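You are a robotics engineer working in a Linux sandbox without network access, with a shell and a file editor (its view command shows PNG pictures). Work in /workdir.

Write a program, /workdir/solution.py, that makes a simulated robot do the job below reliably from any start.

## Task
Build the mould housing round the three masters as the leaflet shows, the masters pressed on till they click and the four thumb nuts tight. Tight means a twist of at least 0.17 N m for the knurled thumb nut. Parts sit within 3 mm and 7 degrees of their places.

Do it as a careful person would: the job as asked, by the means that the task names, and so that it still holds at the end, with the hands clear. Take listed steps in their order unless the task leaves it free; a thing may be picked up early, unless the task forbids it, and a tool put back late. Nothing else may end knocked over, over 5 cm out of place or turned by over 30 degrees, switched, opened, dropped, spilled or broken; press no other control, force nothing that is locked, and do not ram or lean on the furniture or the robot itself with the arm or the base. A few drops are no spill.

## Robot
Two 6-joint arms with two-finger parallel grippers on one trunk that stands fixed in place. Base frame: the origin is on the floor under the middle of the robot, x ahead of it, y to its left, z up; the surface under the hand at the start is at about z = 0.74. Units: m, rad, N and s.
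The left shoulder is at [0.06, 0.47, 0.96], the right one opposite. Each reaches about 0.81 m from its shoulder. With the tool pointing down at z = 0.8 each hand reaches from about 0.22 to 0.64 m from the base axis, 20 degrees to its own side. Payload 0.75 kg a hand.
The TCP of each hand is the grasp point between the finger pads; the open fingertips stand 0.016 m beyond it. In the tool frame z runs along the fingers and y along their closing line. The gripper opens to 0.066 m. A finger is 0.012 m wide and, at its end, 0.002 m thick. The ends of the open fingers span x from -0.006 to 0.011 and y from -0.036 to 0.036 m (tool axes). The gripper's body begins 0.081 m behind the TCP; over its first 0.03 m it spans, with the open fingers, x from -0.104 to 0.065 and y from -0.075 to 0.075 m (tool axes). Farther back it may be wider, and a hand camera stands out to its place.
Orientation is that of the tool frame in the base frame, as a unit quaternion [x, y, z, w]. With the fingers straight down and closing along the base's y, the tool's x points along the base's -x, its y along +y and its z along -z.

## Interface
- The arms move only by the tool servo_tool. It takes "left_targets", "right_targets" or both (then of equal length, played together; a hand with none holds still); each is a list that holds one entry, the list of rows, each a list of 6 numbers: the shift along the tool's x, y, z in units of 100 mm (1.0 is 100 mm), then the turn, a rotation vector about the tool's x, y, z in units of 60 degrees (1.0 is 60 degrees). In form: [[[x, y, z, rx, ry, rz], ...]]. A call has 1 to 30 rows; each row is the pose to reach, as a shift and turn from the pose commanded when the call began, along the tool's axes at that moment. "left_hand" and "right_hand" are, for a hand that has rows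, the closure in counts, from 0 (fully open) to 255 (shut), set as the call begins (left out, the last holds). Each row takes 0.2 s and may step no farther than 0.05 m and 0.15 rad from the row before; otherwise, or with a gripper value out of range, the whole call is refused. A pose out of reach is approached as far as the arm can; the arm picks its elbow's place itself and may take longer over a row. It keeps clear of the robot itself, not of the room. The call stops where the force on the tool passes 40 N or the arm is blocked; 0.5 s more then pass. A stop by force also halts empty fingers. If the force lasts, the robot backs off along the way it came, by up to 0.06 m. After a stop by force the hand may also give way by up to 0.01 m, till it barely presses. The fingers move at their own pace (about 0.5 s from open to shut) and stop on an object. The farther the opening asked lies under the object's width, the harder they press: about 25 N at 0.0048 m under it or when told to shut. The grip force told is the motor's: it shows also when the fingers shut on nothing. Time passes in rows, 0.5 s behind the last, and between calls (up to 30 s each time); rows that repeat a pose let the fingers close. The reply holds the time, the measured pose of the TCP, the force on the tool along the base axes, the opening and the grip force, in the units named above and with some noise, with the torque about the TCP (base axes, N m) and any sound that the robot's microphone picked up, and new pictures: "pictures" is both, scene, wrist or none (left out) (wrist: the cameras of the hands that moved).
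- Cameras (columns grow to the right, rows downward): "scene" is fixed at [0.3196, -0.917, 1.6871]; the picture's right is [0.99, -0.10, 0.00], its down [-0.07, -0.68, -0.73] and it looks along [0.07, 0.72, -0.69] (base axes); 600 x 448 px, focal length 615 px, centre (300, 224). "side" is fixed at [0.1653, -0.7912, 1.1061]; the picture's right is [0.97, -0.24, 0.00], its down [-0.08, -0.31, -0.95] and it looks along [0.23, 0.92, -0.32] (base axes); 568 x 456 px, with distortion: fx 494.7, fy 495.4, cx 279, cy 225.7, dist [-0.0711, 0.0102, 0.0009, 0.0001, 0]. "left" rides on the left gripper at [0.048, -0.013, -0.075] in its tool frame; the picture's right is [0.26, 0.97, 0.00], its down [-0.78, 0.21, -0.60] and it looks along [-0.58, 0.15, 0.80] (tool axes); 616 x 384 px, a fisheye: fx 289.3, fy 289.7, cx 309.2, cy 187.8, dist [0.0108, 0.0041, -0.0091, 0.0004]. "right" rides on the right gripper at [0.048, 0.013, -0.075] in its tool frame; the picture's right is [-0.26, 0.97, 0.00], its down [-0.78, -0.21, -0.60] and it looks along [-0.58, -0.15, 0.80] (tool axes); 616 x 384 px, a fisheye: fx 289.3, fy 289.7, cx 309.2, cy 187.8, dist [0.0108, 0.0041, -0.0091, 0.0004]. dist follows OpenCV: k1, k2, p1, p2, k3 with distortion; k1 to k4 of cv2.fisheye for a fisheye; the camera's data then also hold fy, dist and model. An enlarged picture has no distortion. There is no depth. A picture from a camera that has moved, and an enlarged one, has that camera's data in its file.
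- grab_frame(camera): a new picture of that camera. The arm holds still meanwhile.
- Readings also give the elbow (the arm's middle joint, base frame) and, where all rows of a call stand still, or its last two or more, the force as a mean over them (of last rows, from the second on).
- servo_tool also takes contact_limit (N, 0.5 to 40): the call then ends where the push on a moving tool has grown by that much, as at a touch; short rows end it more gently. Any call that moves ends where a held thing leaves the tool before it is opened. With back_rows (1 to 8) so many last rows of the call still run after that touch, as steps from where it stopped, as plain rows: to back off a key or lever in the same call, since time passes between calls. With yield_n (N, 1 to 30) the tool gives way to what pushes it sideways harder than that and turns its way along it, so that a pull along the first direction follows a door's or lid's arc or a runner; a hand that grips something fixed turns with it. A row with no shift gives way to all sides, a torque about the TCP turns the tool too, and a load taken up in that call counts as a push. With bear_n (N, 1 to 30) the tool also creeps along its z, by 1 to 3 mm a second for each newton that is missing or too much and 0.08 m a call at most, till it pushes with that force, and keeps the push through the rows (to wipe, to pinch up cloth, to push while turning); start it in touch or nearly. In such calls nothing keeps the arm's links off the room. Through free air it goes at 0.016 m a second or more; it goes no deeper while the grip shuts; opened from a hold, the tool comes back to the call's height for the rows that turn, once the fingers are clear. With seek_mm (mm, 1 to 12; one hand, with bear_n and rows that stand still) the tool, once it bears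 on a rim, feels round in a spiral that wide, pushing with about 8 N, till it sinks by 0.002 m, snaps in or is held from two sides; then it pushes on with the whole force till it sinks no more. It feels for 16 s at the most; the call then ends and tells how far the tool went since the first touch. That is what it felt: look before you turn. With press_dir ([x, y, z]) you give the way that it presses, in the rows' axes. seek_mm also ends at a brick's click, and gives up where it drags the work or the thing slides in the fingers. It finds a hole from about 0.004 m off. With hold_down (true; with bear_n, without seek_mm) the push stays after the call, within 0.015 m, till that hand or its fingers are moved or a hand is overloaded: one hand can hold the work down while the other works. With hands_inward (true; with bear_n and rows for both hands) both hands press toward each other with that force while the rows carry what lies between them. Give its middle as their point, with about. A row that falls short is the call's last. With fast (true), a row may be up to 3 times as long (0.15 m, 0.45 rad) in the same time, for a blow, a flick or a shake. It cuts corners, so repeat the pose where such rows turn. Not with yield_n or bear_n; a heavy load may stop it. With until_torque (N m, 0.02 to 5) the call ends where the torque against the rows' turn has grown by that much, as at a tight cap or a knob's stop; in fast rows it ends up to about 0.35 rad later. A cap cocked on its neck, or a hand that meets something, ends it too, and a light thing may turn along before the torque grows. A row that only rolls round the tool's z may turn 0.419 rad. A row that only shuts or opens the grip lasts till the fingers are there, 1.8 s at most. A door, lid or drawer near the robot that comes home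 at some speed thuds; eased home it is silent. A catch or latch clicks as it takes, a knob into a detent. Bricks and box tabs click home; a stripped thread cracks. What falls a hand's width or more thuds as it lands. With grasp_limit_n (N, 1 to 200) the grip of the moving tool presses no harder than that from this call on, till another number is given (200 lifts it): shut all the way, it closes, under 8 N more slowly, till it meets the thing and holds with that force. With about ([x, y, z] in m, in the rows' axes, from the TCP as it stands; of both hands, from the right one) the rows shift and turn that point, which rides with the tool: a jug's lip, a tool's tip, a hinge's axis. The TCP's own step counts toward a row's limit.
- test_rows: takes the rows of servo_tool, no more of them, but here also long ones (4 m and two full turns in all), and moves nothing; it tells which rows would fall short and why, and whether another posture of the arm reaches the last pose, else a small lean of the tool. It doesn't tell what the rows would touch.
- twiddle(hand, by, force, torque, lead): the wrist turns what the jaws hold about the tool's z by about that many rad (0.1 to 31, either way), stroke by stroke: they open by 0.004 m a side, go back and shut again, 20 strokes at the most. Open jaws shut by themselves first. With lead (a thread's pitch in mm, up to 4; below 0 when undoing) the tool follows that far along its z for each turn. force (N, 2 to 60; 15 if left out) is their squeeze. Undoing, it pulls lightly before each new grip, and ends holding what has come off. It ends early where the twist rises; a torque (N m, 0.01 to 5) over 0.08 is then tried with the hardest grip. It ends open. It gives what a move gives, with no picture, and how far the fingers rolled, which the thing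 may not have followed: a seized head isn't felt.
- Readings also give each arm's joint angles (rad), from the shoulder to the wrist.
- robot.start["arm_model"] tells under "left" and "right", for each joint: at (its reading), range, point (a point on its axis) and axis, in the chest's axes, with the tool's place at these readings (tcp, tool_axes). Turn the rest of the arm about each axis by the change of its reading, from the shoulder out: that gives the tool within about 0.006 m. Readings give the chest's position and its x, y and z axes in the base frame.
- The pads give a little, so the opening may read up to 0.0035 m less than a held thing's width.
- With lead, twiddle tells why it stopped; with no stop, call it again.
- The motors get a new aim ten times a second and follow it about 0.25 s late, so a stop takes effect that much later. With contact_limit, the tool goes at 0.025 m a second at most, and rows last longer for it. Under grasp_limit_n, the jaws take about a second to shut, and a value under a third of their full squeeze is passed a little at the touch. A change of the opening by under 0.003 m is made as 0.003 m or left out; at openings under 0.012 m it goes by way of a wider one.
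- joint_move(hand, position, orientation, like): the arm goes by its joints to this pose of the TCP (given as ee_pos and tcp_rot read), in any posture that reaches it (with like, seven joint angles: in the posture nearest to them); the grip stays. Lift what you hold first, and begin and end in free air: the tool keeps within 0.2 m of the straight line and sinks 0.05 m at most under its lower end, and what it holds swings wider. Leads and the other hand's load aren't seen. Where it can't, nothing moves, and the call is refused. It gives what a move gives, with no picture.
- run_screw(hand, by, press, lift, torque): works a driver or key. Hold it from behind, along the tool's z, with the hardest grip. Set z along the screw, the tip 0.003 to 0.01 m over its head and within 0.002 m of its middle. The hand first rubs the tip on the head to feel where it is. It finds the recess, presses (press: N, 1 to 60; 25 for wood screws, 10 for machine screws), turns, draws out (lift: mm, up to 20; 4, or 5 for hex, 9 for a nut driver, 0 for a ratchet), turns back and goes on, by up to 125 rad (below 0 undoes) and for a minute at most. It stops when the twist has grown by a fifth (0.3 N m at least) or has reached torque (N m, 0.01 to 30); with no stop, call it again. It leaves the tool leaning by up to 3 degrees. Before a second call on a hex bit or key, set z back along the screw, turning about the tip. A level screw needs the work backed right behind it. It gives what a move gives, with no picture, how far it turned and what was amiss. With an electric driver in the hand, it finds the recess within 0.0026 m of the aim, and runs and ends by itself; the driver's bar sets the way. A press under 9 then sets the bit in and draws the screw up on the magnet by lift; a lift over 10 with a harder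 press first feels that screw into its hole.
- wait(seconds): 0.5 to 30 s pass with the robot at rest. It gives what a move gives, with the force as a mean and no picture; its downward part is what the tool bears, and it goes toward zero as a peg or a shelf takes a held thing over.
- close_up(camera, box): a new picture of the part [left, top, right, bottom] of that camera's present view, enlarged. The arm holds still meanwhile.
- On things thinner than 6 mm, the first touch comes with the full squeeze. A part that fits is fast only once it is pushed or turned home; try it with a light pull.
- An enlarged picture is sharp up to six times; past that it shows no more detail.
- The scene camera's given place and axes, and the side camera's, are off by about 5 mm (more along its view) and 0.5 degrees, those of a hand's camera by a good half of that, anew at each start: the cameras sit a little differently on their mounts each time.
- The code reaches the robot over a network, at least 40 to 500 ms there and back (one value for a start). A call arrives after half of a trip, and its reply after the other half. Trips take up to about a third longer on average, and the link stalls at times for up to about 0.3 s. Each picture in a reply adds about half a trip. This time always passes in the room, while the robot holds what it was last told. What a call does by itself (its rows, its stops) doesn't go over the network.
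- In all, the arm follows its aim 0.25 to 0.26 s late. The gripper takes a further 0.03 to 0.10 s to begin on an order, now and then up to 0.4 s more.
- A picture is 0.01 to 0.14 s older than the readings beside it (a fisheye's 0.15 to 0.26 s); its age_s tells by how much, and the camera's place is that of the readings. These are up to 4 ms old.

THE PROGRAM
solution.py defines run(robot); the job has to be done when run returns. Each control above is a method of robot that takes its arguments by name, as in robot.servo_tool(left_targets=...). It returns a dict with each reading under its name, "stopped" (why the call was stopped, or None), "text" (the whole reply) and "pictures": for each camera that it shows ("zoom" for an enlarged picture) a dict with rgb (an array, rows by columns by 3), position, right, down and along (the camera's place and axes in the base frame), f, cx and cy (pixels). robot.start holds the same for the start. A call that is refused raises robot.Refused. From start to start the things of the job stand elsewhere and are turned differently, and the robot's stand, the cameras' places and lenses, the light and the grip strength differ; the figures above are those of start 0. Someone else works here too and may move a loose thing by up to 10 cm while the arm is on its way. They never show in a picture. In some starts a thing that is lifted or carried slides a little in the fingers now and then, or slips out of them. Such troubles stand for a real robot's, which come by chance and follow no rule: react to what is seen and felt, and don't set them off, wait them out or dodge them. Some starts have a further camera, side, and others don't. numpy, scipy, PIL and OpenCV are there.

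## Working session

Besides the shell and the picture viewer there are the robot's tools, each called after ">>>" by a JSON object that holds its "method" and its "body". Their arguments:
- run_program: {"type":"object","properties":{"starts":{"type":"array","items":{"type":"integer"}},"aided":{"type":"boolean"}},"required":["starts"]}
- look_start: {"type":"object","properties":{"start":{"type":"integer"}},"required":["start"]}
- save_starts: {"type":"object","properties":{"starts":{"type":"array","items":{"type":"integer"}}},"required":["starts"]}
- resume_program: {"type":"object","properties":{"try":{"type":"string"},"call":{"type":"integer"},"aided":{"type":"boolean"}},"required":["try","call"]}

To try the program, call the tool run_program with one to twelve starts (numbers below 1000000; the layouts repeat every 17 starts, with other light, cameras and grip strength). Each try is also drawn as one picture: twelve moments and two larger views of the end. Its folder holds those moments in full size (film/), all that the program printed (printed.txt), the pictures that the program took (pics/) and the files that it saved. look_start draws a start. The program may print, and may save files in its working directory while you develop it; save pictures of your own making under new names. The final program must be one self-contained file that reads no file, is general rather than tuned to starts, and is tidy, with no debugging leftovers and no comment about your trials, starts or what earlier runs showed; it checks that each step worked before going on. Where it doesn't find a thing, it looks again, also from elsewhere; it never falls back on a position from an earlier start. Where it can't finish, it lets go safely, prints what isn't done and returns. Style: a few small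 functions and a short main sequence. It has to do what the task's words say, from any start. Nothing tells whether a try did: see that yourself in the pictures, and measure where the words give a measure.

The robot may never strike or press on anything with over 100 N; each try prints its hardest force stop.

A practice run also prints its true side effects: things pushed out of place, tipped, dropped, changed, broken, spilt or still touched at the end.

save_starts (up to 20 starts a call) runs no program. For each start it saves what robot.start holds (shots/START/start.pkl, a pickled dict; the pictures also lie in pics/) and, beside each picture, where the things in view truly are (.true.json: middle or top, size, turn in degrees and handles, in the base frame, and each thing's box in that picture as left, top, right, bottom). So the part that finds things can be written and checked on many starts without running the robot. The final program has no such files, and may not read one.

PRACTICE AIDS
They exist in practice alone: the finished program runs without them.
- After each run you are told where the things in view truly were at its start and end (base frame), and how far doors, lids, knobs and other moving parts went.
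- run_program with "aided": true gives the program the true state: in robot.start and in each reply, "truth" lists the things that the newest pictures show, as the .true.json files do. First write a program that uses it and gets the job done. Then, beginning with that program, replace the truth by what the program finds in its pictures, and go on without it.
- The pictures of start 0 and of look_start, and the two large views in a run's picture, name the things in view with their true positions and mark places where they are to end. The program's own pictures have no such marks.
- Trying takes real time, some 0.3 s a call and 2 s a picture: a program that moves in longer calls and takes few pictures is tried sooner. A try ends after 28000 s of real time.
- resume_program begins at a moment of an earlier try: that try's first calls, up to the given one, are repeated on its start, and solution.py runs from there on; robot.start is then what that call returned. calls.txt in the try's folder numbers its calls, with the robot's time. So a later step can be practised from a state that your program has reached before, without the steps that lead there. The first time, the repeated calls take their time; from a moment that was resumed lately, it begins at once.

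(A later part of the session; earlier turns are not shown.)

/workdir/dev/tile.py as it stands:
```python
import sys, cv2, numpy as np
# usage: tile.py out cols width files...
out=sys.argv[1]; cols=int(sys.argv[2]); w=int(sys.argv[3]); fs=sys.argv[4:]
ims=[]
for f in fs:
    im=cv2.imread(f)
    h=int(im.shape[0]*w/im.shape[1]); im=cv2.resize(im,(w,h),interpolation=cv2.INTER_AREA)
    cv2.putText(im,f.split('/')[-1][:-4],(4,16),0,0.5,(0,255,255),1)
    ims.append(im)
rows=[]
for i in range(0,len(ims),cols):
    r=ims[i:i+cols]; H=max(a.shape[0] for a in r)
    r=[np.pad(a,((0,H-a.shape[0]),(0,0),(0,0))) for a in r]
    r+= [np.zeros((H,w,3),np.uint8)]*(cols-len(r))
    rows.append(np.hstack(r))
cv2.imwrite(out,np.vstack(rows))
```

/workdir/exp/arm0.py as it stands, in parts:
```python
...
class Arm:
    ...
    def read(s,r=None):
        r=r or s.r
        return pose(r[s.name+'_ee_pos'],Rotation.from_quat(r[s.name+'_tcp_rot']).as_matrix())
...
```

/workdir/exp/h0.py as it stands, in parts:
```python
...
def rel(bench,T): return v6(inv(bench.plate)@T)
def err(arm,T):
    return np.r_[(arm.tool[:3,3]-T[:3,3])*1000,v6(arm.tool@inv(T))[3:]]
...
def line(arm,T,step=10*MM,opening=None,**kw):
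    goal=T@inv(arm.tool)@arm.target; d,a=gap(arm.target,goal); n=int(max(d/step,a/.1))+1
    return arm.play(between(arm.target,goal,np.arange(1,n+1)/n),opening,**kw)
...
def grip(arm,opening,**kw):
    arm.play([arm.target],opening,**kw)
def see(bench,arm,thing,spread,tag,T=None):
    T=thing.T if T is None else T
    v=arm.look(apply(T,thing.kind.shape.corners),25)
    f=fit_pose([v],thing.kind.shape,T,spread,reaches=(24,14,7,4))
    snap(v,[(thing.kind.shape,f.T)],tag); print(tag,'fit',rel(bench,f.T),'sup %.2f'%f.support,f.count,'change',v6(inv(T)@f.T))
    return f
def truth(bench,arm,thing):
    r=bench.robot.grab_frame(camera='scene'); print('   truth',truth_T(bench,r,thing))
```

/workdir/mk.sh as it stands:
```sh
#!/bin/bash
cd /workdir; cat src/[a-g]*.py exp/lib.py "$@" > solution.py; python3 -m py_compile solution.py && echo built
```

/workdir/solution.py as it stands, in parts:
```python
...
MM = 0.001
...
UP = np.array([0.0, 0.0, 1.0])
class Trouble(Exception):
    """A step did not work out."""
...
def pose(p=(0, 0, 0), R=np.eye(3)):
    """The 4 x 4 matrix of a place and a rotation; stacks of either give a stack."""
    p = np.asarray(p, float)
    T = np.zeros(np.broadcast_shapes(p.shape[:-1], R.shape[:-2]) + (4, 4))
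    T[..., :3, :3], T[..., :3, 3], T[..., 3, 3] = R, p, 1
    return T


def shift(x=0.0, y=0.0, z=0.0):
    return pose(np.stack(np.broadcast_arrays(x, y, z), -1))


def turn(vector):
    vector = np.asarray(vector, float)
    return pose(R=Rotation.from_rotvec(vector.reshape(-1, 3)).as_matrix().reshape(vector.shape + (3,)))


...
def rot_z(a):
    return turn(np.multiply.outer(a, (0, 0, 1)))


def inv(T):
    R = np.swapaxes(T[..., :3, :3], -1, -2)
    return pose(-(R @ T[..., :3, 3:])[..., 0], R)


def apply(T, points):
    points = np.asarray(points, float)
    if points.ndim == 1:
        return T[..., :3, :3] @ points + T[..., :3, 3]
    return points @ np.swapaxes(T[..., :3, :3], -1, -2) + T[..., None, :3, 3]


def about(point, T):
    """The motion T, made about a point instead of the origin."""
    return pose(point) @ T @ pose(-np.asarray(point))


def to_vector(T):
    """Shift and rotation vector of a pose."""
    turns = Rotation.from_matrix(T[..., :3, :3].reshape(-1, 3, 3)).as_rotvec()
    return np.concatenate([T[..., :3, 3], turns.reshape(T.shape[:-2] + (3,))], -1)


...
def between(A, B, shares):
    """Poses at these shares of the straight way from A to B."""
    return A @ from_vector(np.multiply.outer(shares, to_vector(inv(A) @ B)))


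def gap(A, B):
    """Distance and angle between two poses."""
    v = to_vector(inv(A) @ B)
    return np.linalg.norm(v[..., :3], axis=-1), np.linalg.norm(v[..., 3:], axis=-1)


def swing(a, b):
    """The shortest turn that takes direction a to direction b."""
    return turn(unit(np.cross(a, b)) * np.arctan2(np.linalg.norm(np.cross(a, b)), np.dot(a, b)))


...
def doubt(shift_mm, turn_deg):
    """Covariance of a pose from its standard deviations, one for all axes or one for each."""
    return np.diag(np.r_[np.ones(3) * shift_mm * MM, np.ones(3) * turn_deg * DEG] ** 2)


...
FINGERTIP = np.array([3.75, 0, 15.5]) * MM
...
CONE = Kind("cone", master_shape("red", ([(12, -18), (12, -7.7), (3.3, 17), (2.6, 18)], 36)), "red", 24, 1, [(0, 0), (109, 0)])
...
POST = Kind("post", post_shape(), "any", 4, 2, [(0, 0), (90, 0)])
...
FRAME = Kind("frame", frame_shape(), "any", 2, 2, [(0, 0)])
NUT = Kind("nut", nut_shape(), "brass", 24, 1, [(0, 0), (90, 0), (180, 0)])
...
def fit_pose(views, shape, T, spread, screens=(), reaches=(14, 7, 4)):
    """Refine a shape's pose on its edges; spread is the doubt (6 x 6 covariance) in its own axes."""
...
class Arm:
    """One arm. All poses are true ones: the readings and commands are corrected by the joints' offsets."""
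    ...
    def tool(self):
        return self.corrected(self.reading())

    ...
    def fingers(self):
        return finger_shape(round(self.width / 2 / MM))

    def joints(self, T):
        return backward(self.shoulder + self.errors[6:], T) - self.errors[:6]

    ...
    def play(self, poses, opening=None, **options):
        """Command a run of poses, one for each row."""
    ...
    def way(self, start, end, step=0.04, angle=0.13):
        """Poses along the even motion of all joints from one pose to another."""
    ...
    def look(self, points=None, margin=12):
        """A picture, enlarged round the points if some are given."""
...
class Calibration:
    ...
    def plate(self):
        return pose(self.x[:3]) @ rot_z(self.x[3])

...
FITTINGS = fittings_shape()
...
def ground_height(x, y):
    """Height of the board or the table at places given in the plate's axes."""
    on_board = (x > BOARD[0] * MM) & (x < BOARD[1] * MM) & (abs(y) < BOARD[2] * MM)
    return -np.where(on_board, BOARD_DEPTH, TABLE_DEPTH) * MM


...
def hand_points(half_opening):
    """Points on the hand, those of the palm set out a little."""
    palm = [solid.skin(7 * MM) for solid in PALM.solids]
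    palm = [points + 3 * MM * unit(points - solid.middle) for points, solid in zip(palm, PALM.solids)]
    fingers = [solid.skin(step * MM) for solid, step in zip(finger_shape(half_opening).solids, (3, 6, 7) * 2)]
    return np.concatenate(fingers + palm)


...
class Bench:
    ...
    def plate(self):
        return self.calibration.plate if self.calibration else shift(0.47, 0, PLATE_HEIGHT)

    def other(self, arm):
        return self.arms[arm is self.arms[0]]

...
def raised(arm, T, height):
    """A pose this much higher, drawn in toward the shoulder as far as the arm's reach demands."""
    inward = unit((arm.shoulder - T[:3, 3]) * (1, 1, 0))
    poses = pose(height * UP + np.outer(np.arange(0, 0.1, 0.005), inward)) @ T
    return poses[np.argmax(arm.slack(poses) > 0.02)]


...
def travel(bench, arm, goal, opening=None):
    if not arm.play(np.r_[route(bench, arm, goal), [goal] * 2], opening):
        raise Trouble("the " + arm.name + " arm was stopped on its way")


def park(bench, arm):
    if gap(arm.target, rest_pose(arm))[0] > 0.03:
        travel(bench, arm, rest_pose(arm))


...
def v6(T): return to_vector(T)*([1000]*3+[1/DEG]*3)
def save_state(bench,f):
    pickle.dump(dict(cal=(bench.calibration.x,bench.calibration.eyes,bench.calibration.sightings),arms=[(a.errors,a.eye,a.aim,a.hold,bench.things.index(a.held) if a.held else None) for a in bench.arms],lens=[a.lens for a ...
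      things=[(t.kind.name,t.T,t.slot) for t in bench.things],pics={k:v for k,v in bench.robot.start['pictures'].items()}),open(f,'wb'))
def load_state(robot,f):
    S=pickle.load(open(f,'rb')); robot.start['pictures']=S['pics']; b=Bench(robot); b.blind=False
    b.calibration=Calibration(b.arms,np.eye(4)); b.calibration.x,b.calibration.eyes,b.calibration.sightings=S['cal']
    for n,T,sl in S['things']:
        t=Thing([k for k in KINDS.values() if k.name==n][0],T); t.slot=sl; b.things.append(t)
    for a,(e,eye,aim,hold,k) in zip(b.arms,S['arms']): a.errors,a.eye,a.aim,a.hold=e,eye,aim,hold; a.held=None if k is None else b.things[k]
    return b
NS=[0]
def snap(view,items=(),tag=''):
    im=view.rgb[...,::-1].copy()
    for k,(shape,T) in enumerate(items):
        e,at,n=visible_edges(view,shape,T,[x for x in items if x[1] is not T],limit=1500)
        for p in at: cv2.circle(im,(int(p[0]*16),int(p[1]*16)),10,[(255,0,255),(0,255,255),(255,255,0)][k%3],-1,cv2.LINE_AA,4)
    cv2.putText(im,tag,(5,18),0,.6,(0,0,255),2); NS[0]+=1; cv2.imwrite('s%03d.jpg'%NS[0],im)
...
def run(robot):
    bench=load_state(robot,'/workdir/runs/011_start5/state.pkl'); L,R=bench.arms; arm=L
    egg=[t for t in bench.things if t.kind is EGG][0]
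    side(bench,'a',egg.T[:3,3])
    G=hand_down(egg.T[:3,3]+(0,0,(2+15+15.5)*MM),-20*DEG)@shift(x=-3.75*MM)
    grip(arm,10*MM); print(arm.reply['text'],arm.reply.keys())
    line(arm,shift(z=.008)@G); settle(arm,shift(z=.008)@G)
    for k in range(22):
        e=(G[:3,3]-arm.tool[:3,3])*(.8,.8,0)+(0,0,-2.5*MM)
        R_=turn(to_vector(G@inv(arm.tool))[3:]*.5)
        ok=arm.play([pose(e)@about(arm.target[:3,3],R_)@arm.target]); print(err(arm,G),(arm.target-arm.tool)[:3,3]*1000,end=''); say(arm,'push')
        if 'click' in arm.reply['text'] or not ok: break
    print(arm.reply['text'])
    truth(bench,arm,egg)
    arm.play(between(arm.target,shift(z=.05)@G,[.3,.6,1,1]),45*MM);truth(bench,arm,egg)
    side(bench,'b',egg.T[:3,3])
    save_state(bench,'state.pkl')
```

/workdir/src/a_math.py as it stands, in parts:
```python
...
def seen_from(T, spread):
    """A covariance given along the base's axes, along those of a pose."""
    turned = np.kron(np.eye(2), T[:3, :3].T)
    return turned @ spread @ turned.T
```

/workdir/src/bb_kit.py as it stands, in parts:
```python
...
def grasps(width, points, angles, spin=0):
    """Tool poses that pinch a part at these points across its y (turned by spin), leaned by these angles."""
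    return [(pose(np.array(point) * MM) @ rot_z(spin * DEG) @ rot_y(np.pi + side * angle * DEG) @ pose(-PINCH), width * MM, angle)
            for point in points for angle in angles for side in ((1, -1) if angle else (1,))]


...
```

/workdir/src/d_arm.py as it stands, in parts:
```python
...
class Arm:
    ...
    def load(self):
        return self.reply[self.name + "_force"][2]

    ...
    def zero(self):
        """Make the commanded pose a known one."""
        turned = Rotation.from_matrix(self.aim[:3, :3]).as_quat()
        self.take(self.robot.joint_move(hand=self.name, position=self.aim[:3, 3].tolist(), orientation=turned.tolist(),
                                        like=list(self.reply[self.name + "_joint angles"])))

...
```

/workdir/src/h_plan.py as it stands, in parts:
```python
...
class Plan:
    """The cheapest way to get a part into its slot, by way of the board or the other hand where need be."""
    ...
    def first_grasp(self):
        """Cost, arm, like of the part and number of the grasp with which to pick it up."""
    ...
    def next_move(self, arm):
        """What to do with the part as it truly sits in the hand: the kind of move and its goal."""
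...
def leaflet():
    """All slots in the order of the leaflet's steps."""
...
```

```bash
cd /workdir && cat > src/j_hands.py <<'E'


# ---------------------------------------------------------------- fine motions

class Approach:
    """Straight up and down over a goal in short steps, steered by the readings so that given points keep in line."""

    def __init__(self, arm, goal, points=(FINGERTIP,)):
        self.arm, self.goal, self.points = arm, goal, np.array(points)
        self.focus = self.points.mean(0)

    @property
    def height(self):
        return (apply(self.arm.tool, self.focus) - apply(self.goal, self.focus))[2]

    @property
    def stray(self):
        return np.hypot(*(apply(self.arm.tool, self.points) - apply(self.goal, self.points))[:, :2].T).max()

    def step(self, rise, gain=0.55):
        arm = self.arm
        miss = (apply(self.goal, self.focus) - apply(arm.tool, self.focus)) * (1, 1, 0)
        twist = about(apply(arm.target, self.focus), turn(gain * to_vector(self.goal @ inv(arm.tool))[3:]))
        if not arm.play(pose(gain * miss + rise * UP) @ twist @ arm.target):
            raise Trouble("the " + arm.name + " arm was stopped")

    def swoop(self, level, opening=None):
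        """Go to a level without steering."""
        end = shift(z=level) @ self.goal
        count = int(max(gap(self.arm.tool, end) / np.array([12 * MM, 0.1]))) + 2
        if not self.arm.follow(between(self.arm.tool, end, np.arange(1, count + 1) / count), opening):
            raise Trouble("the " + self.arm.name + " arm was stopped")

    def sink(self, level, step=3 * MM):
        """Go down to a level; tells whether nothing was in the way."""
        mark, idle, free = self.height, 0, self.arm.load
        while self.height > level + 0.6 * MM:
            drop = np.clip(self.height - level, 1.2 * MM, step)
            self.step(-drop)
            idle += drop
            if self.height < mark - 0.8 * MM:
                mark, idle, free = self.height, 0, min(self.arm.load, free + 2)
            if idle > 7.5 * MM or self.arm.load > free + 9:
                self.step(0.6 * idle, 0)
                return False
        return True

    def line_up(self, tolerance, tries=7):
        for _ in range(tries):
            if self.stray < tolerance:
                break
            self.step(-0.2 * MM, 0.7)

    def climb(self, level):
        for _ in range(20):
            if self.height > level:
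                break
            self.step(4.5 * MM, 0.7)


# ---------------------------------------------------------------- picking and placing

def screens(bench, thing):
    """What may hide a thing: the plate's studs, and other things close to it."""
    near = [t for t in bench.things if t is not thing and np.linalg.norm(t.T[:3, 3] - thing.T[:3, 3]) < 0.13]
    return [(t.kind.shape, t.T) for t in near] + [(FITTINGS, bench.plate)]


def sight(bench, arm, thing, spread):
    """Refine a thing's pose in a new picture; tells how well it matched."""
    view = arm.look(thing.corners, 25)
    fit = fit_pose([view], thing.kind.shape, thing.T, spread, screens(bench, thing), (24, 14, 7, 4))
    debug_fit(bench, arm, view, thing, fit)
    thing.T = fit.T
    return fit.support


def inspect(bench, arm):
    """Measure how the part sits in the fingers."""
    thing = arm.held
    if arm.width < 0.4 * thing.kind.widths.min():
        raise Trouble("the " + thing.kind.name + " is not in the hand")
    thing.T = arm.tool @ arm.hold
    sight(bench, arm, thing, seen_from(arm.hold, doubt((1.5, 0.4, 1.5), (1, 4, 1))))
    arm.hold = inv(arm.tool) @ thing.T


def close_on(arm, thing, like, number):
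    """Shut the fingers on a thing, which comes to lie square and midway between them."""
    kind = thing.kind
    arm.grip(0)
    arm.grip(0)
    if abs(arm.width + 1.5 * MM - kind.widths[number]) > 3.5 * MM:
        raise Trouble("the fingers missed the " + kind.name)
    hold = inv(arm.tool) @ thing.T @ kind.likes[like]
    pinch = hold @ kind.grasps[number] @ pose(PINCH)
    squared = about(pinch[:3, 3], swing(pinch[:3, 1], (0, 1, 0)))
    arm.held, arm.hold = thing, shift(y=-pinch[1, 3]) @ squared @ hold


def pick(bench, arm, thing, like, number):
    kind = thing.kind
    grasp = kind.likes[like] @ kind.grasps[number]
    park(bench, bench.other(arm))
    top = thing.corners[:, 2].max() - apply(thing.T @ grasp, FINGERTIP)[2]
    travel(bench, arm, raised(arm, thing.T @ grasp, top + 18 * MM), kind.widths[number] + 2 * SPARE)
    sight(bench, arm, thing, seen_from(thing.T, doubt((3, 3, 0.7), (1.5, 1.5, 0.01 if kind.round else 4))))
    approach = Approach(arm, thing.T @ grasp)
    approach.swoop(top + 4 * MM)
    approach.sink(6 * MM, 6 * MM)
    approach.sink(0)
    if approach.height > 3 * MM:
        approach.swoop(top + 18 * MM)
        raise Trouble("the fingers cannot get round the " + kind.name)
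    approach.line_up(1.2 * MM, 3)
    close_on(arm, thing, like, number)
    approach.climb(14 * MM if kind.tone == "blue" else 4 * MM)
    approach.swoop(35 * MM)
    inspect(bench, arm)


def let_go(bench, arm, spare=SPARE):
    """Open the fingers and draw them up clear of the part."""
    thing, approach = arm.held, Approach(arm, arm.tool)
    thing.T, arm.held = arm.tool @ arm.hold, None
    arm.grip(arm.width + 1.5 * MM + 2 * spare)
    top = thing.corners[:, 2].max() - apply(arm.tool, FINGERTIP)[2]
    approach.climb(min(top, 12 * MM))
    approach.swoop(top + 20 * MM)


def bring(bench, arm, T, entry):
    """Carry the part to just above a pose, see how it sits, and give the approach that takes it there."""
    travel(bench, arm, shift(z=entry + 20 * MM) @ T @ inv(arm.hold))
    inspect(bench, arm)
    corners = arm.held.kind.shape.corners
    heights = apply(T, corners)[:, 2]
    return Approach(arm, T @ inv(arm.hold), apply(arm.hold, corners[heights < heights.min() + 2 * MM]))


def put_down(bench, arm, T):
    thing, approach = arm.held, bring(bench, arm, T, 0)
    approach.swoop(7 * MM)
    approach.sink(-4 * MM)
    let_go(bench, arm)
    thing.T = settled(bench, thing.kind, thing.T)
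    sight(bench, arm, thing, seen_from(thing.T, doubt((3, 3, 0.7), (1.5, 1.5, 0.01 if thing.kind.round else 4))))


def settled(bench, kind, T):
    """The rest on the ground that is nearest to a pose."""
    poses = (T @ kind.likes)[:, None]
    rests = np.array(kind.rests)
    like, rest = np.unravel_index((poses[..., 2, :3] * rests[:, 2, :3]).sum(-1).argmax(), (len(poses), len(rests)))
    T = poses[like, 0]
    corners = apply(T, kind.shape.corners)
    foot = corners[corners[:, 2].argmin()]
    T = about(foot, swing(T[:3, :3] @ rests[rest, 2, :3], UP)) @ T
    T[2, 3] = bench.plate[2, 3] + ground_height(*apply(inv(bench.plate), T[:3, 3])[:2]) + rests[rest, 2, 3]
    return T


def insert(bench, arm, slot, seat):
    """Lower the part into its slot, lifting it and aiming anew each time it catches."""
    for attempt in range(8):
        aside = rot_z(2.4 * attempt)[:3, 0] * 0.45 * MM * np.sqrt(max(attempt - 1, 0))
        approach = bring(bench, arm, pose(aside) @ seat, slot.entry)
        approach.swoop(slot.entry + 11 * MM)
        approach.sink(slot.entry + 2.5 * MM, 2 * MM)
        approach.line_up(0.5 * MM)
        debug_step(approach, "gate")
        if approach.sink(slot.entry - 4 * MM, 1.5 * MM):
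            approach.sink(min(6 * MM, slot.entry), 7 * MM)
            approach.sink(-5 * MM, 2.5 * MM)
        debug_step(approach, "end")
        if approach.height < 2.2 * MM:
            return
        approach.climb(slot.entry + 3 * MM)
    raise Trouble("the " + slot.kind.name + " does not go in")
E
cat > exp/h1.py <<'E'
OBS=[]
def debug_fit(bench,arm,view,thing,fit):
    tag='%d %s %s'%(NS[0]+1,thing.kind.name,'held' if arm.held is thing else '')
    snap(view,[(thing.kind.shape,fit.T)],tag); print(tag,'fit',rel(bench,fit.T),'sup %.2f'%fit.support,fit.count,'change',v6(inv(thing.T)@fit.T))
    if 'truth' in bench.robot.start and TRUTH: truth(bench,arm,thing)
    OBS.append(dict(kind=thing.kind.name,T=fit.T,T0=thing.T,held=arm.held is thing,view={k:v for k,v in vars(view).items() if k!='screens'},width=arm.width,tool=arm.tool,plate=bench.plate))
def debug_step(ap,tag): print('   ',tag,'h %.1f stray %.2f'%(ap.height*1000,ap.stray*1000),'load',ap.arm.load,ap.arm.heard)
TRUTH=True
LAGS=[]
_follow=Arm.follow
def follow(self,poses,*a,**k):
    q0=self.joints(self.tool); r=_follow(self,poses,*a,**k); LAGS.append((self.name,q0,self.joints(np.array(poses)),self.joints(self.target),self.reply[self.name+'_joint angles'],err(self,poses[-1]))); return r
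Arm.follow=follow
_step=Approach.step
STEPS=[]
def step(self,rise,gain=.55):
    _step(self,rise,gain); a=self.arm; STEPS.append('%s t%.0f dz %.1f h %.1f miss %s rot %s load %.1f w %.1f'%(a.name[0],a.reply['time'],rise*1000,self.height*1000,(apply(a.tool,self.focus)-apply(self.goal,self.focus))[:2]*1000,v6(a.tool@inv(self.goal))[3:],a.load,a.width*1000))
Approach.step=step
def dump(bench):
    open('steps.txt','w').write('\n'.join(STEPS)); pickle.dump((OBS,LAGS),open('obs.pkl','wb')); save_state(bench,'state.pkl')
def install(bench,thing,slot):
    for k in range(4):
        t0=time.process_time(); plan=Plan(bench,thing,slot); cost,arm,like,number=plan.first_grasp()
        print('==',thing.kind.name,'cost %.1f'%cost,arm.name,like,number,thing.kind.angles[number],'cpu %.1f'%(time.process_time()-t0),'t',arm.reply['time'])
        pick(bench,arm,thing,like,number)
        move,goal=plan.next_move(arm); print('  ',move,'hold',v6(arm.hold@thing.kind.grasps[number]))
        if move=='pass':
            arm=hand_over(bench,arm,*goal); move,goal=plan.next_move(arm); print('  ',move)
        if move=='rest': put_down(bench,arm,goal)
        else:
            insert(bench,arm,slot,goal)
            if thing.kind is NUT: return arm
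            let_go(bench,arm); thing.slot=0; sight(bench,arm,thing,doubt(1.5,2)); return arm
E
cat > exp/e5.py <<'E'
def run(robot):
    bench=load_state(robot,'/workdir/runs/013_start5/state.pkl'); L,R=bench.arms
    try:
        R.zero(); print(R.reply['text'][-300:], err(R,R.target)); park(bench,L); L.zero(); print(err(L,L.target))
        S=leaflet()
        install(bench,[t for t in bench.things if t.kind is CONE][0],S[2])
        P=[t for t in bench.things if t.kind is POST]
        for t,s in zip([P[0],P[1],P[3]],S[3:6]): install(bench,t,s)
    finally: dump(bench)
E
sed -i 's/\[a-g\]/[a-p]/' mk.sh; ./mk.sh exp/h0.py exp/h1.py exp/e5.py; tail -1 runs/013_start5/calls.txt
cat > dev/t_plan.py <<'E'
exec(open('/workdir/solution.py').read())
class R: pass
r=R(); r.start=pickle.load(open('/workdir/shots/5/start.pkl','rb'))
bench=load_state(r,'/workdir/runs/013_start5/state.pkl'); S=leaflet(); print(len(hand_points(18)))
used=[]
for s in S[1:]:
    t=[t for t in bench.things if t.kind is s.kind and t not in used][0]; used.append(t)
    if abs(t.T[2,2])<.99 and t.kind is not NUT: t.T=settled(bench,t.kind,t.T)
    if t.kind.tone=='blue' or t.kind is FRAME: t.T=t.T@rot_z(0)
    t0=time.time(); p=Plan(bench,t,s); c,a,l,n=p.first_grasp(); print(t.kind.name,rel(bench,t.T),'%.1f'%c,a.name,l,n,t.kind.angles[n],'direct',p.direct.min(1),'%.2fs'%(time.time()-t0),end=' ')
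    a.hold=inv(t.kind.grasps[n]); a.reply=dict(a.reply); a.reply[a.name+'_width']=t.kind.widths[n]-.0015
    try: m,g=p.next_move(a); print(m,rel(bench,g) if m!='pass' else g[1:])
    except Trouble as e: print(e)
    t.T=bench.plate@s.T
E
python3 dev/t_plan.py
```

```text
built
116 181.5 s close_up
1436
crystal [-93.68  93.27   0.26  33.83 107.28 107.28] 6.4 left 3 10 60 direct [0.59 1.47] 3.28s rest [-85.   155.     9.65 -18.13  10.47 -59.37]
cone [-135.   40.    7.    0.    0.    0.] 1.1 left 4 1 15 direct [0.81 0.77] 0.09s seat [  0. -40.  19.   0.   0. 105.]
post [-103.  228.   13.   -0.   -0. -116.] 4.2 left 0 6 40 direct [3.52 0.98] 0.04s seat [ 45. -75.  21.  -0.  -0. -90.]
post [-178.  190.   13.   -0.   -0.  -93.] 0.7 left 1 0 0 direct [0.48  inf] 0.04s seat [ 45.  75.  21.   0.   0. 180.]
post [-159.    380.    -10.     68.55   69.75  -68.55] 4.4 left 4 5 40 direct [0.79 0.36] 0.04s seat [-45. -75.  21.   0.   0. 180.]
post [-166.  142.   13.    0.    0.  -85.] 0.4 left 0 0 0 direct [0.21 2.7 ] 0.04s seat [-45.  75.  21.   0.   0. 180.]
long wall [  80. -225.   11.    0.    0.    0.] 3.1 right 1 30 30 direct [1.09 2.56] 0.06s seat [ 45.   0.  22.   0.   0. 180.]
long wall [  25. -225.   11.    0.    0.    0.] 1.0 right 1 19 15 direct [0.35 0.79] 0.05s seat [-45.   0.  22.   0.   0. 180.]
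short wall [ -30. -225.   11.    0.    0.    0.] 5.2 right 0 2 15 direct [0.27  inf] 0.74s pass (np.int64(2), np.int64(9))
short wall [ -85. -225.   11.    0.    0.    0.] 0.9 right 0 10 15 direct [2.03 0.61] 0.04s seat [  0. -75.  22.   0.   0.  90.]
frame [ 40. 230.   4.   0.   0.   0.] 1.4 left 1 10 0 direct [1.26 1.6 ] 0.04s seat [  0.   0.  48.   0.   0. 180.]
nut [-155.  -62.   -5.    0.    0.  -60.] 0.9 right 11 2 15 direct [1.57 0.68] 0.07s seat [ 45.  -75.   62.3   0.    0.   45. ]
nut [-195.     20.    -13.     40.94   15.31 -133.91] 1.5 left 1 4 30 direct [0.41 4.24] 0.05s seat [45.  75.  62.3  0.   0.   0. ]
nut [ -54. -327.   -5.    0.    0.  -44.] 0.5 right 5 0 0 direct [0.64 0.31] 0.07s seat [ -45.   -75.    62.3   -0.    -0.  -165. ]
nut [-177.   -361.    -10.     70.02   68.81  -70.02] 4.6 right 0 8 50 direct [0.19 1.64] 0.05s seat [-45.   75.   62.3   0.    0.   30. ]
```

>>> {"method": "resume_program", "body": {"try": "013_start5", "call": 116, "aided": true}}

```text
start 5: the program ran to its end; ended at 474 s after 230 calls; force stops 0; side effects: none; picture: runs/014_start5/film.png
truly, at the start (base frame, m): slotted corner post middle [0.367, 0.268, 0.775], turned 154.0 degrees; slotted corner post middle [0.292, 0.23, 0.775], turned 177.0 degrees; slotted corner post middle [0.311, 0.42, 0.752], turned -179.0 degrees; slotted corner post middle [0.304, 0.182, 0.775], turned -175.0 degrees; long acrylic wall middle [0.55, -0.185, 0.773], turned -90.0 degrees; long acrylic wall middle [0.495, -0.185, 0.773], turned -90.0 degrees; short acrylic wall middle [0.44, -0.185, 0.773], turned -90.0 degrees; short acrylic wall middle [0.385, -0.185, 0.773], turned -90.0 degrees; black clamp frame middle [0.51, 0.27, 0.766], turned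 -90.0 degrees; orange egg master middle [0.335, 0.02, 0.768], turned -90.0 degrees; purple crystal master middle [0.371, 0.137, 0.762], turned -35.0 degrees; red cone master middle [0.335, 0.08, 0.769], turned -90.0 degrees; knurled thumb nut middle [0.315, -0.022, 0.757], turned -150.0 degrees; knurled thumb nut middle [0.275, 0.06, 0.749], turned 131.0 degrees; knurled thumb nut middle [0.416, -0.287, 0.757], turned -134.0 degrees; knurled thumb nut middle [0.293, -0.321, 0.752], turned 179.0 degrees
truly, at the end (base frame, m): slotted corner post middle [0.516, -0.036, 0.784], turned -180.0 degrees; slotted corner post middle [0.311, 0.42, 0.752], turned -179.0 degrees; slotted corner post middle [0.425, -0.036, 0.784], turned -90.0 degrees; long acrylic wall middle [0.55, -0.185, 0.773], turned -90.0 degrees; long acrylic wall middle [0.495, -0.185, 0.773], turned -90.0 degrees; short acrylic wall middle [0.44, -0.185, 0.773], turned -90.0 degrees; short acrylic wall middle [0.385, -0.185, 0.773], turned -90.0 degrees; black clamp frame middle [0.51, 0.27, 0.766], turned -90.0 degrees; orange egg master middle [0.47, 0.08, 0.78], turned -96.0 degrees; purple crystal master middle [0.371, 0.137, 0.762], turned -35.0 degrees; red cone master middle [0.47, 0.0, 0.782], turned -3.0 degrees; knurled thumb nut middle [0.315, -0.022, 0.757], turned -150.0 degrees; knurled thumb nut middle [0.275, 0.06, 0.749], turned 132.0 degrees; knurled thumb nut middle [0.416, -0.287, 0.757], turned -135.0 degrees; knurled thumb nut middle [0.293, -0.321, 0.752], turned 179.0 degrees; green project board middle [0.435, 0.04, 0.751], turned -90.0 degrees
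0.  ] sup 0.47 72 change [ 0.82 -0.21 -0.33 -0.25  0.91  0.  ]
   truth [ -1. -40.  20.  -3.   0.]
== post cost 4.2 left 0 6 40 cpu 0.1 t 258.3
5 post  fit [-103.88  226.79   10.79    0.11    0.2  -115.91] sup 0.56 487 change [ 1.48 -0.26 -2.21 -0.09  0.17  0.09]
   truth [-103.  228.   13.  154.    0.]
6 post held fit [-105.53  228.56   40.9    -0.77    1.26 -115.6 ] sup 0.61 424 change [-0.22  0.18  0.25 -0.4  -0.06  0.17]
   truth [-104.  229.   43.  154.    1.]
   seat hold [-0.53  0.32 -0.61  0.2  -0.18 -0.38]
7 post held fit [ 41.16 -73.95  83.79  -0.03   1.75 -90.23] sup 0.61 422 change [-0.07 -0.01  0.    0.01 -0.15 -0.17]
   truth [ 41. -74.  85. 180.   2.]
    gate h 58.8 stray 0.66 load 0.0 
    end h -0.4 stray 2.59 load 7.7 
8 post  fit [ 46.03 -76.81  20.15  -0.08  -0.16 -89.96] sup 0.58 486 change [-0.35  0.01 -0.4   0.02  0.31  0.11]
   truth [ 45. -76.  22. 180.   0.]
== post cost 0.7 left 1 0 0 cpu 0.0 t 331.5
9 post  fit [-178.16  189.25   10.89   -0.44   -0.08  -92.73] sup 0.63 337 change [ 0.76 -0.12 -2.11 -0.22 -0.33  0.27]
   truth [-178.  190.   13.  177.    0.]
10 post held fit [-180.56  193.53   41.11   -0.87    1.27   -2.92] sup 0.59 385 change [-0.06  0.31 -0.94 -1.15  0.53 -0.22]
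   truth [-180.  194.   44.  177.    1.]
   seat hold [-0.4   0.77  0.25  1.15  0.45  0.23]
11 post held fit [ 41.47  75.81  88.15   1.82  -1.41 179.64] sup 0.63 383 change [-0.1  -0.09  0.44  0.02 -0.19 -0.01]
   truth [42. 76. 91.  0.  2.]
    gate h 52.1 stray 0.43 load -1.2 
    end h -2.0 stray 0.50 load 6.0 
12 post  fit [  45.3    74.95   18.88    0.23    0.03 -179.82] sup 0.63 432 change [ 0.06  0.05 -0.13 -0.05 -0.16  0.21]
   truth [46. 75. 22.  0.  0.]
== post cost 1.0 left 1 1 15 cpu 0.0 t 399.4
13 post  fit [-166.39  141.89   11.32   -0.35   -0.13  -85.09] sup 0.65 182 change [ 0.08 -0.4  -1.68 -0.15 -0.3  -0.09]
   truth [-166.  142.   13. -175.    0.]
14 post held fit [-166.62  144.8    40.87    0.14    0.87    4.81] sup 0.65 208 change [ 0.02  0.34 -0.93 -0.52  0.21  0.19]
   truth [-166.  144.   44. -175.    1.]
   seat hold [-1.46  0.57 -2.41  0.56  0.05 -0.05]
15 post held fit [-46.85 -71.06  87.03   1.89  -0.07  90.03] sup 0.68 206 change [ 0.08  0.01  0.03 -0.05  0.08  0.07]
   truth [-47. -72.  89. -90.   2.]
    gate h 55.1 stray 0.77 load -1.3 
    end h -1.1 stray 0.71 load 4.2 
16 post  fit [-45.03 -75.73  19.55  -0.72   0.26  89.73] sup 0.64 212 change [-0.14 -0.05 -0.33 -0.39  0.51 -0.02]
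   truth [-45. -76.  22. -90.   0.]
```

```bash
cd /workdir && cat runs/014_start5/printed.txt | head -40; python3 dev/tile.py out/t.jpg 6 300 runs/014_start5/s0*.jpg
```

```text
-0.8, 0.1]
right_moment: [0.06, -0.06, 0.08]
right_width: 0.066
right_finger_force: 0.1
right_joint angles: [0.18, -0.656, 0.0, 2.346, 0.005, 1.433, 0.197]
right_elbow: [-0.0738, -0.4941, 1.234]
chest position: [0.0001, -0.0001, 0.9601]
chest axes: [[1.0, 0.0, 0.0], [0.0, 1.0, 0.0], [0.0, 0.0, 1.0]] [-0.81 -0.82 -2.18 -0.06  0.23 -0.19]
[ 0.5   0.7  -1.44  0.04  0.39  0.02]
== cone cost 1.0 left 4 1 15 cpu 0.1 t 190.1
1 cone  fit [-135.53   39.7     6.37   -0.3    -1.05    0.  ] sup 0.52 72 change [-0.53 -0.3  -0.63 -0.3  -1.05  0.  ]
   truth [-135.   40.    7.  -90.    0.]
2 cone held fit [-139.89   43.67   30.84    0.6    -0.43   59.83] sup 0.56 62 change [-1.18  0.23  0.03  0.    0.09 -0.  ]
   truth [-139.   44.   32.  -90.    1.]
   seat hold [ 0.34  0.23  0.15 -0.    0.11 -0.  ]
3 cone held fit [ -2.33 -31.74  25.98   0.16   0.15 150.6 ] sup 0.45 61 change [ 0.4  -0.11 -0.31  0.77  1.58 -0.  ]
   truth [ -2. -31.  26.   0.   1.]
    gate h 2.4 stray 0.85 load 0.4 
    end h 0.1 stray 0.97 load 8.1 
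4 cone  fit [ -0.64 -40.27  18.8   -1.63   0.35 150.  ] sup 0.47 72 change [ 0.82 -0.21 -0.33 -0.25  0.91  0.  ]
   truth [ -1. -40.  20.  -3.   0.]
== post cost 4.2 left 0 6 40 cpu 0.1 t 258.3
5 post  fit [-103.88  226.79   10.79    0.11    0.2  -115.91] sup 0.56 487 change [ 1.48 -0.26 -2.21 -0.09  0.17  0.09]
   truth [-103.  228.   13.  154.    0.]
6 post held fit [-105.53  228.56   40.9    -0.77    1.26 -115.6 ] sup 0.61 424 change [-0.22  0.18  0.25 -0.4  -0.06  0.17]
   truth [-104.  229.   43.  154.    1.]
   seat hold [-0.53  0.32 -0.61  0.2  -0.18 -0.38]
7 post held fit [ 41.16 -73.95  83.79  -0.03   1.75 -90.23] sup 0.61 422 change [-0.07 -0.01  0.    0.01 -0.15 -0.17]
   truth [ 41. -74.  85. 180.   2.]
    gate h 58.8 stray 0.66 load 0.0 
    end h -0.4 stray 2.59 load 7.7 
8 post  fit [ 46.03 -76.81  20.15  -0.08  -0.16 -89.96] sup 0.58 486 change [-0.35  0.01 -0.4   0.02  0.31  0.11]
   truth [ 45. -76.  22. 180.   0.]
== post cost 0.7 left 1 0 0 cpu 0.0 t 331.5
9 post  fit [-178.16  189.25   10.89   -0.44   -0.08  -92.73] sup 0.63 337 change [ 0.76 -0.12 -2.11 -0.22 -0.33  0.27]
   truth [-178.  190.   13.  177.    0.]
10 post held fit [-180.56  193.53   41.11   -0.87    1.27   -2.92] sup 0.59 385 change [-0.06  0.31 -0.94 -1.15  0.53 -0.22]
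   truth [-180.  194.   44.  177.    1.]
   seat hold [-0.4   0.77  0.25  1.15  0.45  0.23]
11 post held fit [ 41.47  75.81  88.15   1.82  -1.41 179.64] sup 0.63 383 change [-0.1  -0.09  0.44  0.02 -0.19 -0.01]
```

View /workdir/out/t.jpg

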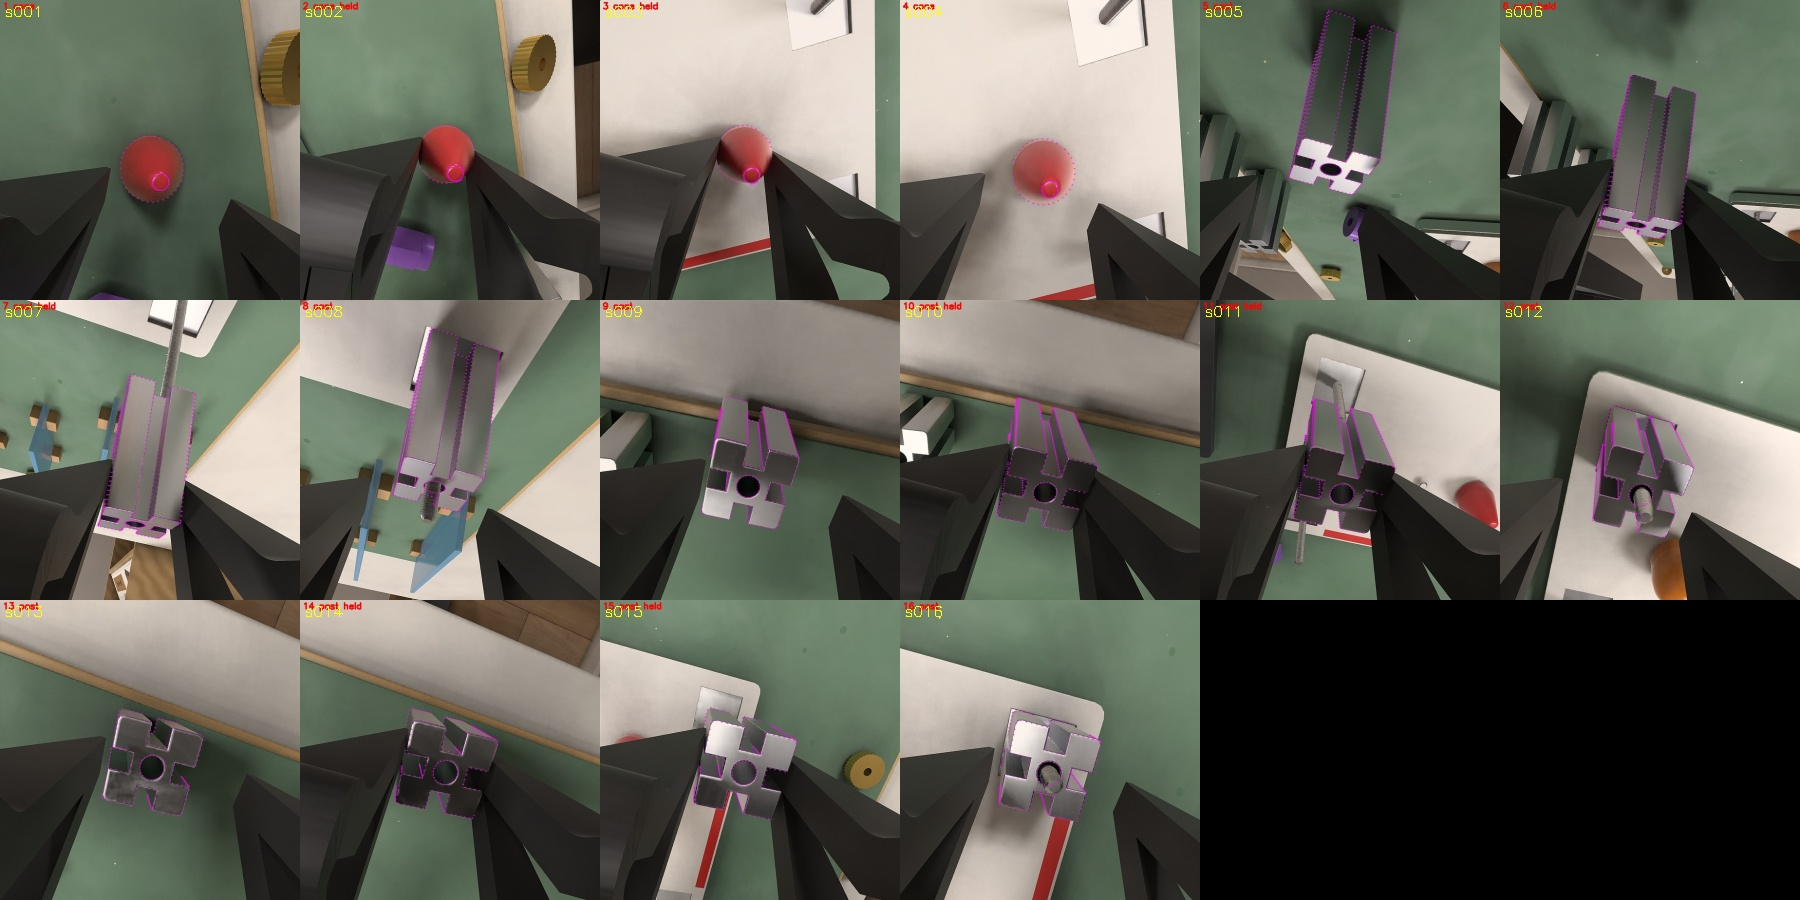

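```bash
cd /workdir && sed -n 1,95p runs/014_start5/steps.txt
```

```text
l t198 dz -6.0 h 24.6 miss [-2.19  4.79] rot [0.79 0.36 0.07] load 2.7 w 35.7
l t199 dz -6.0 h 18.2 miss [-2.36  0.68] rot [-0.1   0.25 -0.09] load 2.3 w 35.7
l t200 dz -6.0 h 10.8 miss [-3.13  2.28] rot [ 0.3   0.5  -0.07] load 2.5 w 35.7
l t202 dz -4.8 h 7.0 miss [-0.55 -0.65] rot [-0.23 -0.17  0.18] load 2.7 w 35.7
l t203 dz -1.2 h 4.8 miss [-0.45  0.52] rot [ 0.02 -0.17  0.  ] load 2.8 w 35.7
l t204 dz -3.0 h 1.0 miss [-1.1  1.2] rot [ 0.31  0.01 -0.04] load 2.4 w 35.7
l t205 dz -1.2 h 0.2 miss [-0.42  0.3 ] rot [ 0.31  0.   -0.04] load 2.1 w 35.7
l t208 dz 4.5 h 0.2 miss [-0.09 -0.92] rot [ 0.1   0.12 -0.2 ] load -2.0 w 22.5
l t210 dz 4.5 h -0.0 miss [-0.84 -0.36] rot [ 0.23  0.33 -0.32] load -2.7 w 22.5
l t211 dz 4.5 h 3.6 miss [-0.8  -0.56] rot [ 0.25  0.33 -0.22] load -3.7 w 22.5
l t212 dz 4.5 h 7.8 miss [-0.44 -0.7 ] rot [ 0.16  0.29 -0.04] load -4.3 w 22.5
l t229 dz -0.2 h 5.1 miss [0.35 1.02] rot [ 0.31  0.24 -0.13] load 1.9 w 22.5
l t230 dz -0.2 h 4.2 miss [ 0.5  -1.29] rot [-0.15 -0.11 -0.17] load 1.5 w 22.5
l t231 dz -0.2 h 1.7 miss [-0.24 -0.48] rot [-0.12 -0.   -0.19] load 0.5 w 22.5
l t233 dz -0.2 h 0.4 miss [-0.27 -0.52] rot [-0.06 -0.26 -0.32] load 0.5 w 22.5
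l t234 dz -0.2 h 0.5 miss [-0.4  -0.41] rot [-0.17 -0.11 -0.09] load -1.5 w 22.5
l t235 dz -0.2 h 1.2 miss [-1.14  0.17] rot [ 0.    0.08 -0.07] load -0.8 w 22.5
l t236 dz -0.2 h 2.4 miss [-0.82  0.14] rot [0.35 0.12 0.12] load 0.4 w 22.5
l t237 dz -1.2 h 2.3 miss [-0.82  0.03] rot [ 0.36  0.1  -0.01] load 1.7 w 22.5
l t238 dz -1.2 h 1.6 miss [-0.4 -0.8] rot [ 0.08 -0.06 -0.05] load 3.1 w 22.5
l t239 dz -2.5 h 0.4 miss [-0.48 -0.63] rot [ 0.05 -0.17 -0.05] load 5.1 w 22.5
l t240 dz -2.5 h 0.2 miss [-0.29 -0.76] rot [-0.07 -0.13  0.04] load 7.9 w 22.5
l t241 dz -2.5 h 0.0 miss [-0.08 -0.86] rot [-0.09 -0.13  0.15] load 12.0 w 22.5
l t243 dz -2.5 h 0.0 miss [-0.07 -0.92] rot [-0.23 -0.21  0.14] load 11.5 w 22.5
l t244 dz -2.5 h 0.0 miss [ 0.02 -0.96] rot [-0.34 -0.18  0.12] load 12.9 w 22.5
l t245 dz 6.0 h 0.1 miss [ 0.01 -0.97] rot [-0.32 -0.18  0.01] load 8.1 w 22.5
l t247 dz 4.5 h -2.7 miss [-1.8   0.85] rot [ 0.13  0.44 -0.13] load 1.2 w 35.5
l t248 dz 4.5 h -2.4 miss [-2.38  3.59] rot [ 0.91  0.71 -0.02] load 1.0 w 35.5
l t250 dz 4.5 h 0.4 miss [-0.64  1.9 ] rot [ 0.6   0.43 -0.05] load 0.0 w 35.5
l t251 dz 4.5 h 1.3 miss [0.41 1.22] rot [ 0.41  0.13 -0.06] load -0.6 w 35.5
l t252 dz 4.5 h 1.5 miss [0.44 0.92] rot [0.35 0.03 0.19] load -3.2 w 35.5
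l t253 dz 4.5 h 3.7 miss [ 1.25 -0.44] rot [-0.18 -0.19  0.11] load -2.9 w 35.5
l t254 dz 4.5 h 8.3 miss [ 1.39 -0.76] rot [-0.33 -0.27  0.22] load -3.6 w 35.5
l t255 dz 4.5 h 8.9 miss [-2.15  2.5 ] rot [0.69 0.76 0.11] load -3.1 w 35.5
l t256 dz 4.5 h 13.7 miss [-0.29  0.27] rot [0.24 0.4  0.07] load -2.7 w 35.5
l t268 dz -6.0 h 6.1 miss [-1.95  0.38] rot [0.14 0.47 0.05] load 3.5 w 35.5
l t269 dz -3.0 h 4.1 miss [-1.24 -0.81] rot [-0.13  0.14 -0.08] load 2.7 w 35.5
l t270 dz -3.0 h 0.4 miss [-2.27 -0.6 ] rot [-0.19  0.37 -0.26] load 3.0 w 35.5
l t272 dz -0.2 h -0.3 miss [-0.56 -0.28] rot [-0.    0.06 -0.26] load 1.7 w 35.5
l t275 dz 4.5 h -0.2 miss [-0.59  0.92] rot [-0.04  0.21 -0.13] load -3.1 w 23.0
l t276 dz 4.5 h 1.9 miss [-1.57  1.18] rot [0.13 0.77 0.11] load -5.9 w 23.0
l t277 dz 4.5 h 7.0 miss [1.23 1.14] rot [0.27 0.08 0.53] load -5.3 w 23.0
l t288 dz -0.2 h 59.8 miss [-2.94 -0.53] rot [ 0.05  0.24 -0.08] load 3.7 w 23.0
l t289 dz -0.2 h 61.3 miss [-1.43  1.94] rot [ 0.38  0.17 -0.29] load -0.8 w 23.0
l t291 dz -0.2 h 62.2 miss [0.47 1.36] rot [ 0.31 -0.06 -0.2 ] load 0.6 w 23.0
l t292 dz -0.2 h 62.7 miss [2.  0.8] rot [ 0.13 -0.34 -0.01] load 0.8 w 23.0
l t293 dz -0.2 h 58.6 miss [1.7  0.84] rot [ 0.05 -0.1   0.39] load 0.1 w 23.0
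l t294 dz -0.2 h 58.2 miss [0.32 0.9 ] rot [0.1  0.1  0.24] load -0.4 w 23.0
l t295 dz -0.2 h 58.8 miss [0.04 0.62] rot [0.13 0.07 0.16] load 0.0 w 23.0
l t296 dz -1.5 h 58.8 miss [-0.37  0.47] rot [ 0.05  0.04 -0.17] load -0.3 w 23.0
l t298 dz -1.5 h 59.1 miss [-0.05 -0.09] rot [-0.12 -0.14 -0.2 ] load 0.7 w 23.0
l t299 dz -1.5 h 58.8 miss [ 0.97 -0.64] rot [-0.3  -0.32 -0.22] load 1.9 w 23.0
l t300 dz -1.5 h 55.1 miss [0.06 0.32] rot [-0.12 -0.03  0.09] load 1.2 w 23.0
l t301 dz -7.0 h 53.5 miss [ 0.46 -0.43] rot [-0.3  -0.21  0.06] load 2.4 w 23.0
l t302 dz -7.0 h 49.2 miss [ 0.95 -0.79] rot [-0.38 -0.23  0.22] load 2.0 w 23.0
l t303 dz -7.0 h 38.1 miss [-1.1   0.39] rot [0.29 0.28 0.18] load 0.7 w 23.0
l t304 dz -7.0 h 31.1 miss [-1.08  0.42] rot [ 0.29  0.53 -0.08] load 1.9 w 23.0
l t306 dz -7.0 h 27.9 miss [ 0.78 -1.19] rot [-0.19 -0.16 -0.12] load 1.7 w 23.0
l t307 dz -7.0 h 20.6 miss [ 0.57 -1.14] rot [-0.26 -0.24 -0.13] load 2.3 w 23.0
l t308 dz -7.0 h 12.5 miss [-0.23 -1.13] rot [-0.28 -0.11 -0.28] load 2.4 w 23.0
l t309 dz -6.5 h 4.8 miss [-0.95  0.3 ] rot [-0.13 -0.1   0.19] load 1.5 w 23.0
l t310 dz -2.5 h 1.9 miss [-1.1   0.54] rot [ 0.15 -0.02  0.16] load 2.5 w 23.0
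l t311 dz -2.5 h 1.0 miss [-0.87  0.18] rot [0.07 0.05 0.13] load 4.1 w 23.0
l t312 dz -2.5 h -0.4 miss [-0.85  0.09] rot [-0.03  0.01  0.23] load 4.9 w 23.0
l t314 dz -2.5 h -0.5 miss [-0.69 -0.16] rot [-0.1   0.03  0.05] load 7.2 w 23.0
l t315 dz -2.5 h -0.4 miss [-0.16 -1.3 ] rot [-0.28  0.05 -0.36] load 7.2 w 23.0
l t316 dz -2.5 h -0.5 miss [ 0.8 -2. ] rot [-0.28 -0.06 -0.65] load 10.3 w 23.0
l t317 dz -2.5 h -0.5 miss [ 1.06 -2.43] rot [-0.53 -0.1  -0.05] load 10.7 w 23.0
l t318 dz 6.0 h -0.4 miss [ 1.01 -2.36] rot [-0.46 -0.02 -0.08] load 7.7 w 23.0
l t320 dz 4.5 h -12.2 miss [-1.27  2.61] rot [0.66 0.37 0.51] load -1.4 w 36.0
l t322 dz 4.5 h -5.9 miss [-1.31  0.15] rot [ 0.1   0.26 -0.02] load 0.4 w 36.0
l t323 dz 4.5 h -2.0 miss [-0.08 -1.13] rot [-0.15  0.1  -0.2 ] load 0.0 w 36.0
l t324 dz 4.5 h -7.3 miss [-2.1   0.67] rot [0.11 0.62 0.02] load -4.0 w 36.0
l t325 dz 4.5 h -4.9 miss [-0.71  1.94] rot [0.46 0.16 0.18] load -4.3 w 36.0
l t326 dz 4.5 h 2.5 miss [0.32 0.52] rot [ 0.43  0.17 -0.21] load -2.1 w 36.0
l t327 dz 4.5 h 4.6 miss [ 0.79 -0.96] rot [-0.18  0.18  0.05] load -4.1 w 36.0
l t328 dz 4.5 h 11.8 miss [1.61 0.23] rot [-0.08 -0.38  0.16] load -3.9 w 36.0
l t330 dz 4.5 h 13.9 miss [0.35 0.42] rot [0.17 0.02 0.12] load -3.8 w 36.0
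l t341 dz -6.0 h 10.0 miss [ 0.02 -1.81] rot [-0.16 -0.19 -0.07] load 1.7 w 36.0
l t342 dz -4.0 h 6.6 miss [ 1.08 -2.82] rot [-0.4  -0.29  0.03] load 3.5 w 36.0
l t344 dz -1.2 h 5.5 miss [ 1.16 -1.  ] rot [-0.05 -0.06 -0.09] load 1.8 w 36.0
l t345 dz -3.0 h 3.3 miss [ 0.94 -0.62] rot [-0.06 -0.06 -0.1 ] load 2.0 w 36.0
l t346 dz -3.0 h -0.0 miss [0.31 0.36] rot [-0.07 -0.04 -0.11] load 2.0 w 36.0
l t349 dz 4.5 h -0.4 miss [-2.4   3.17] rot [0.75 0.74 0.01] load -1.6 w 23.2
l t350 dz 4.5 h -0.0 miss [-2.51  2.85] rot [0.64 0.74 0.01] load -5.6 w 23.2
l t352 dz 4.5 h 3.0 miss [-1.85  2.06] rot [0.3  0.51 0.02] load -5.8 w 23.2
l t353 dz 4.5 h 6.7 miss [-0.47  0.83] rot [0.19 0.27 0.03] load -5.5 w 23.2
l t366 dz -0.2 h 56.6 miss [-2.13  0.82] rot [ 0.68  0.58 -0.08] load -1.3 w 23.2
l t367 dz -0.2 h 51.8 miss [-1.35 -0.07] rot [0.22 0.35 0.12] load -2.1 w 23.2
l t368 dz -0.2 h 52.0 miss [-1.44  0.13] rot [0.22 0.35 0.11] load -2.2 w 23.2
l t369 dz -0.2 h 52.1 miss [-0.36 -0.17] rot [-0.    0.01  0.1 ] load -1.2 w 23.2
l t370 dz -7.0 h 51.2 miss [ 0.52 -1.18] rot [-0.23 -0.22  0.1 ] load 1.0 w 23.2
l t372 dz -7.0 h 42.5 miss [ 0.02 -0.3 ] rot [-0.35 -0.33 -0.08] load 0.3 w 23.2
l t373 dz -7.0 h 38.1 miss [ 0.4  -0.02] rot [-0.35 -0.45 -0.1 ] load 1.1 w 23.2
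l t374 dz -7.0 h 37.5 miss [ 0.6  -0.32] rot [-0.46 -0.56 -0.11] load 2.8 w 23.2
```

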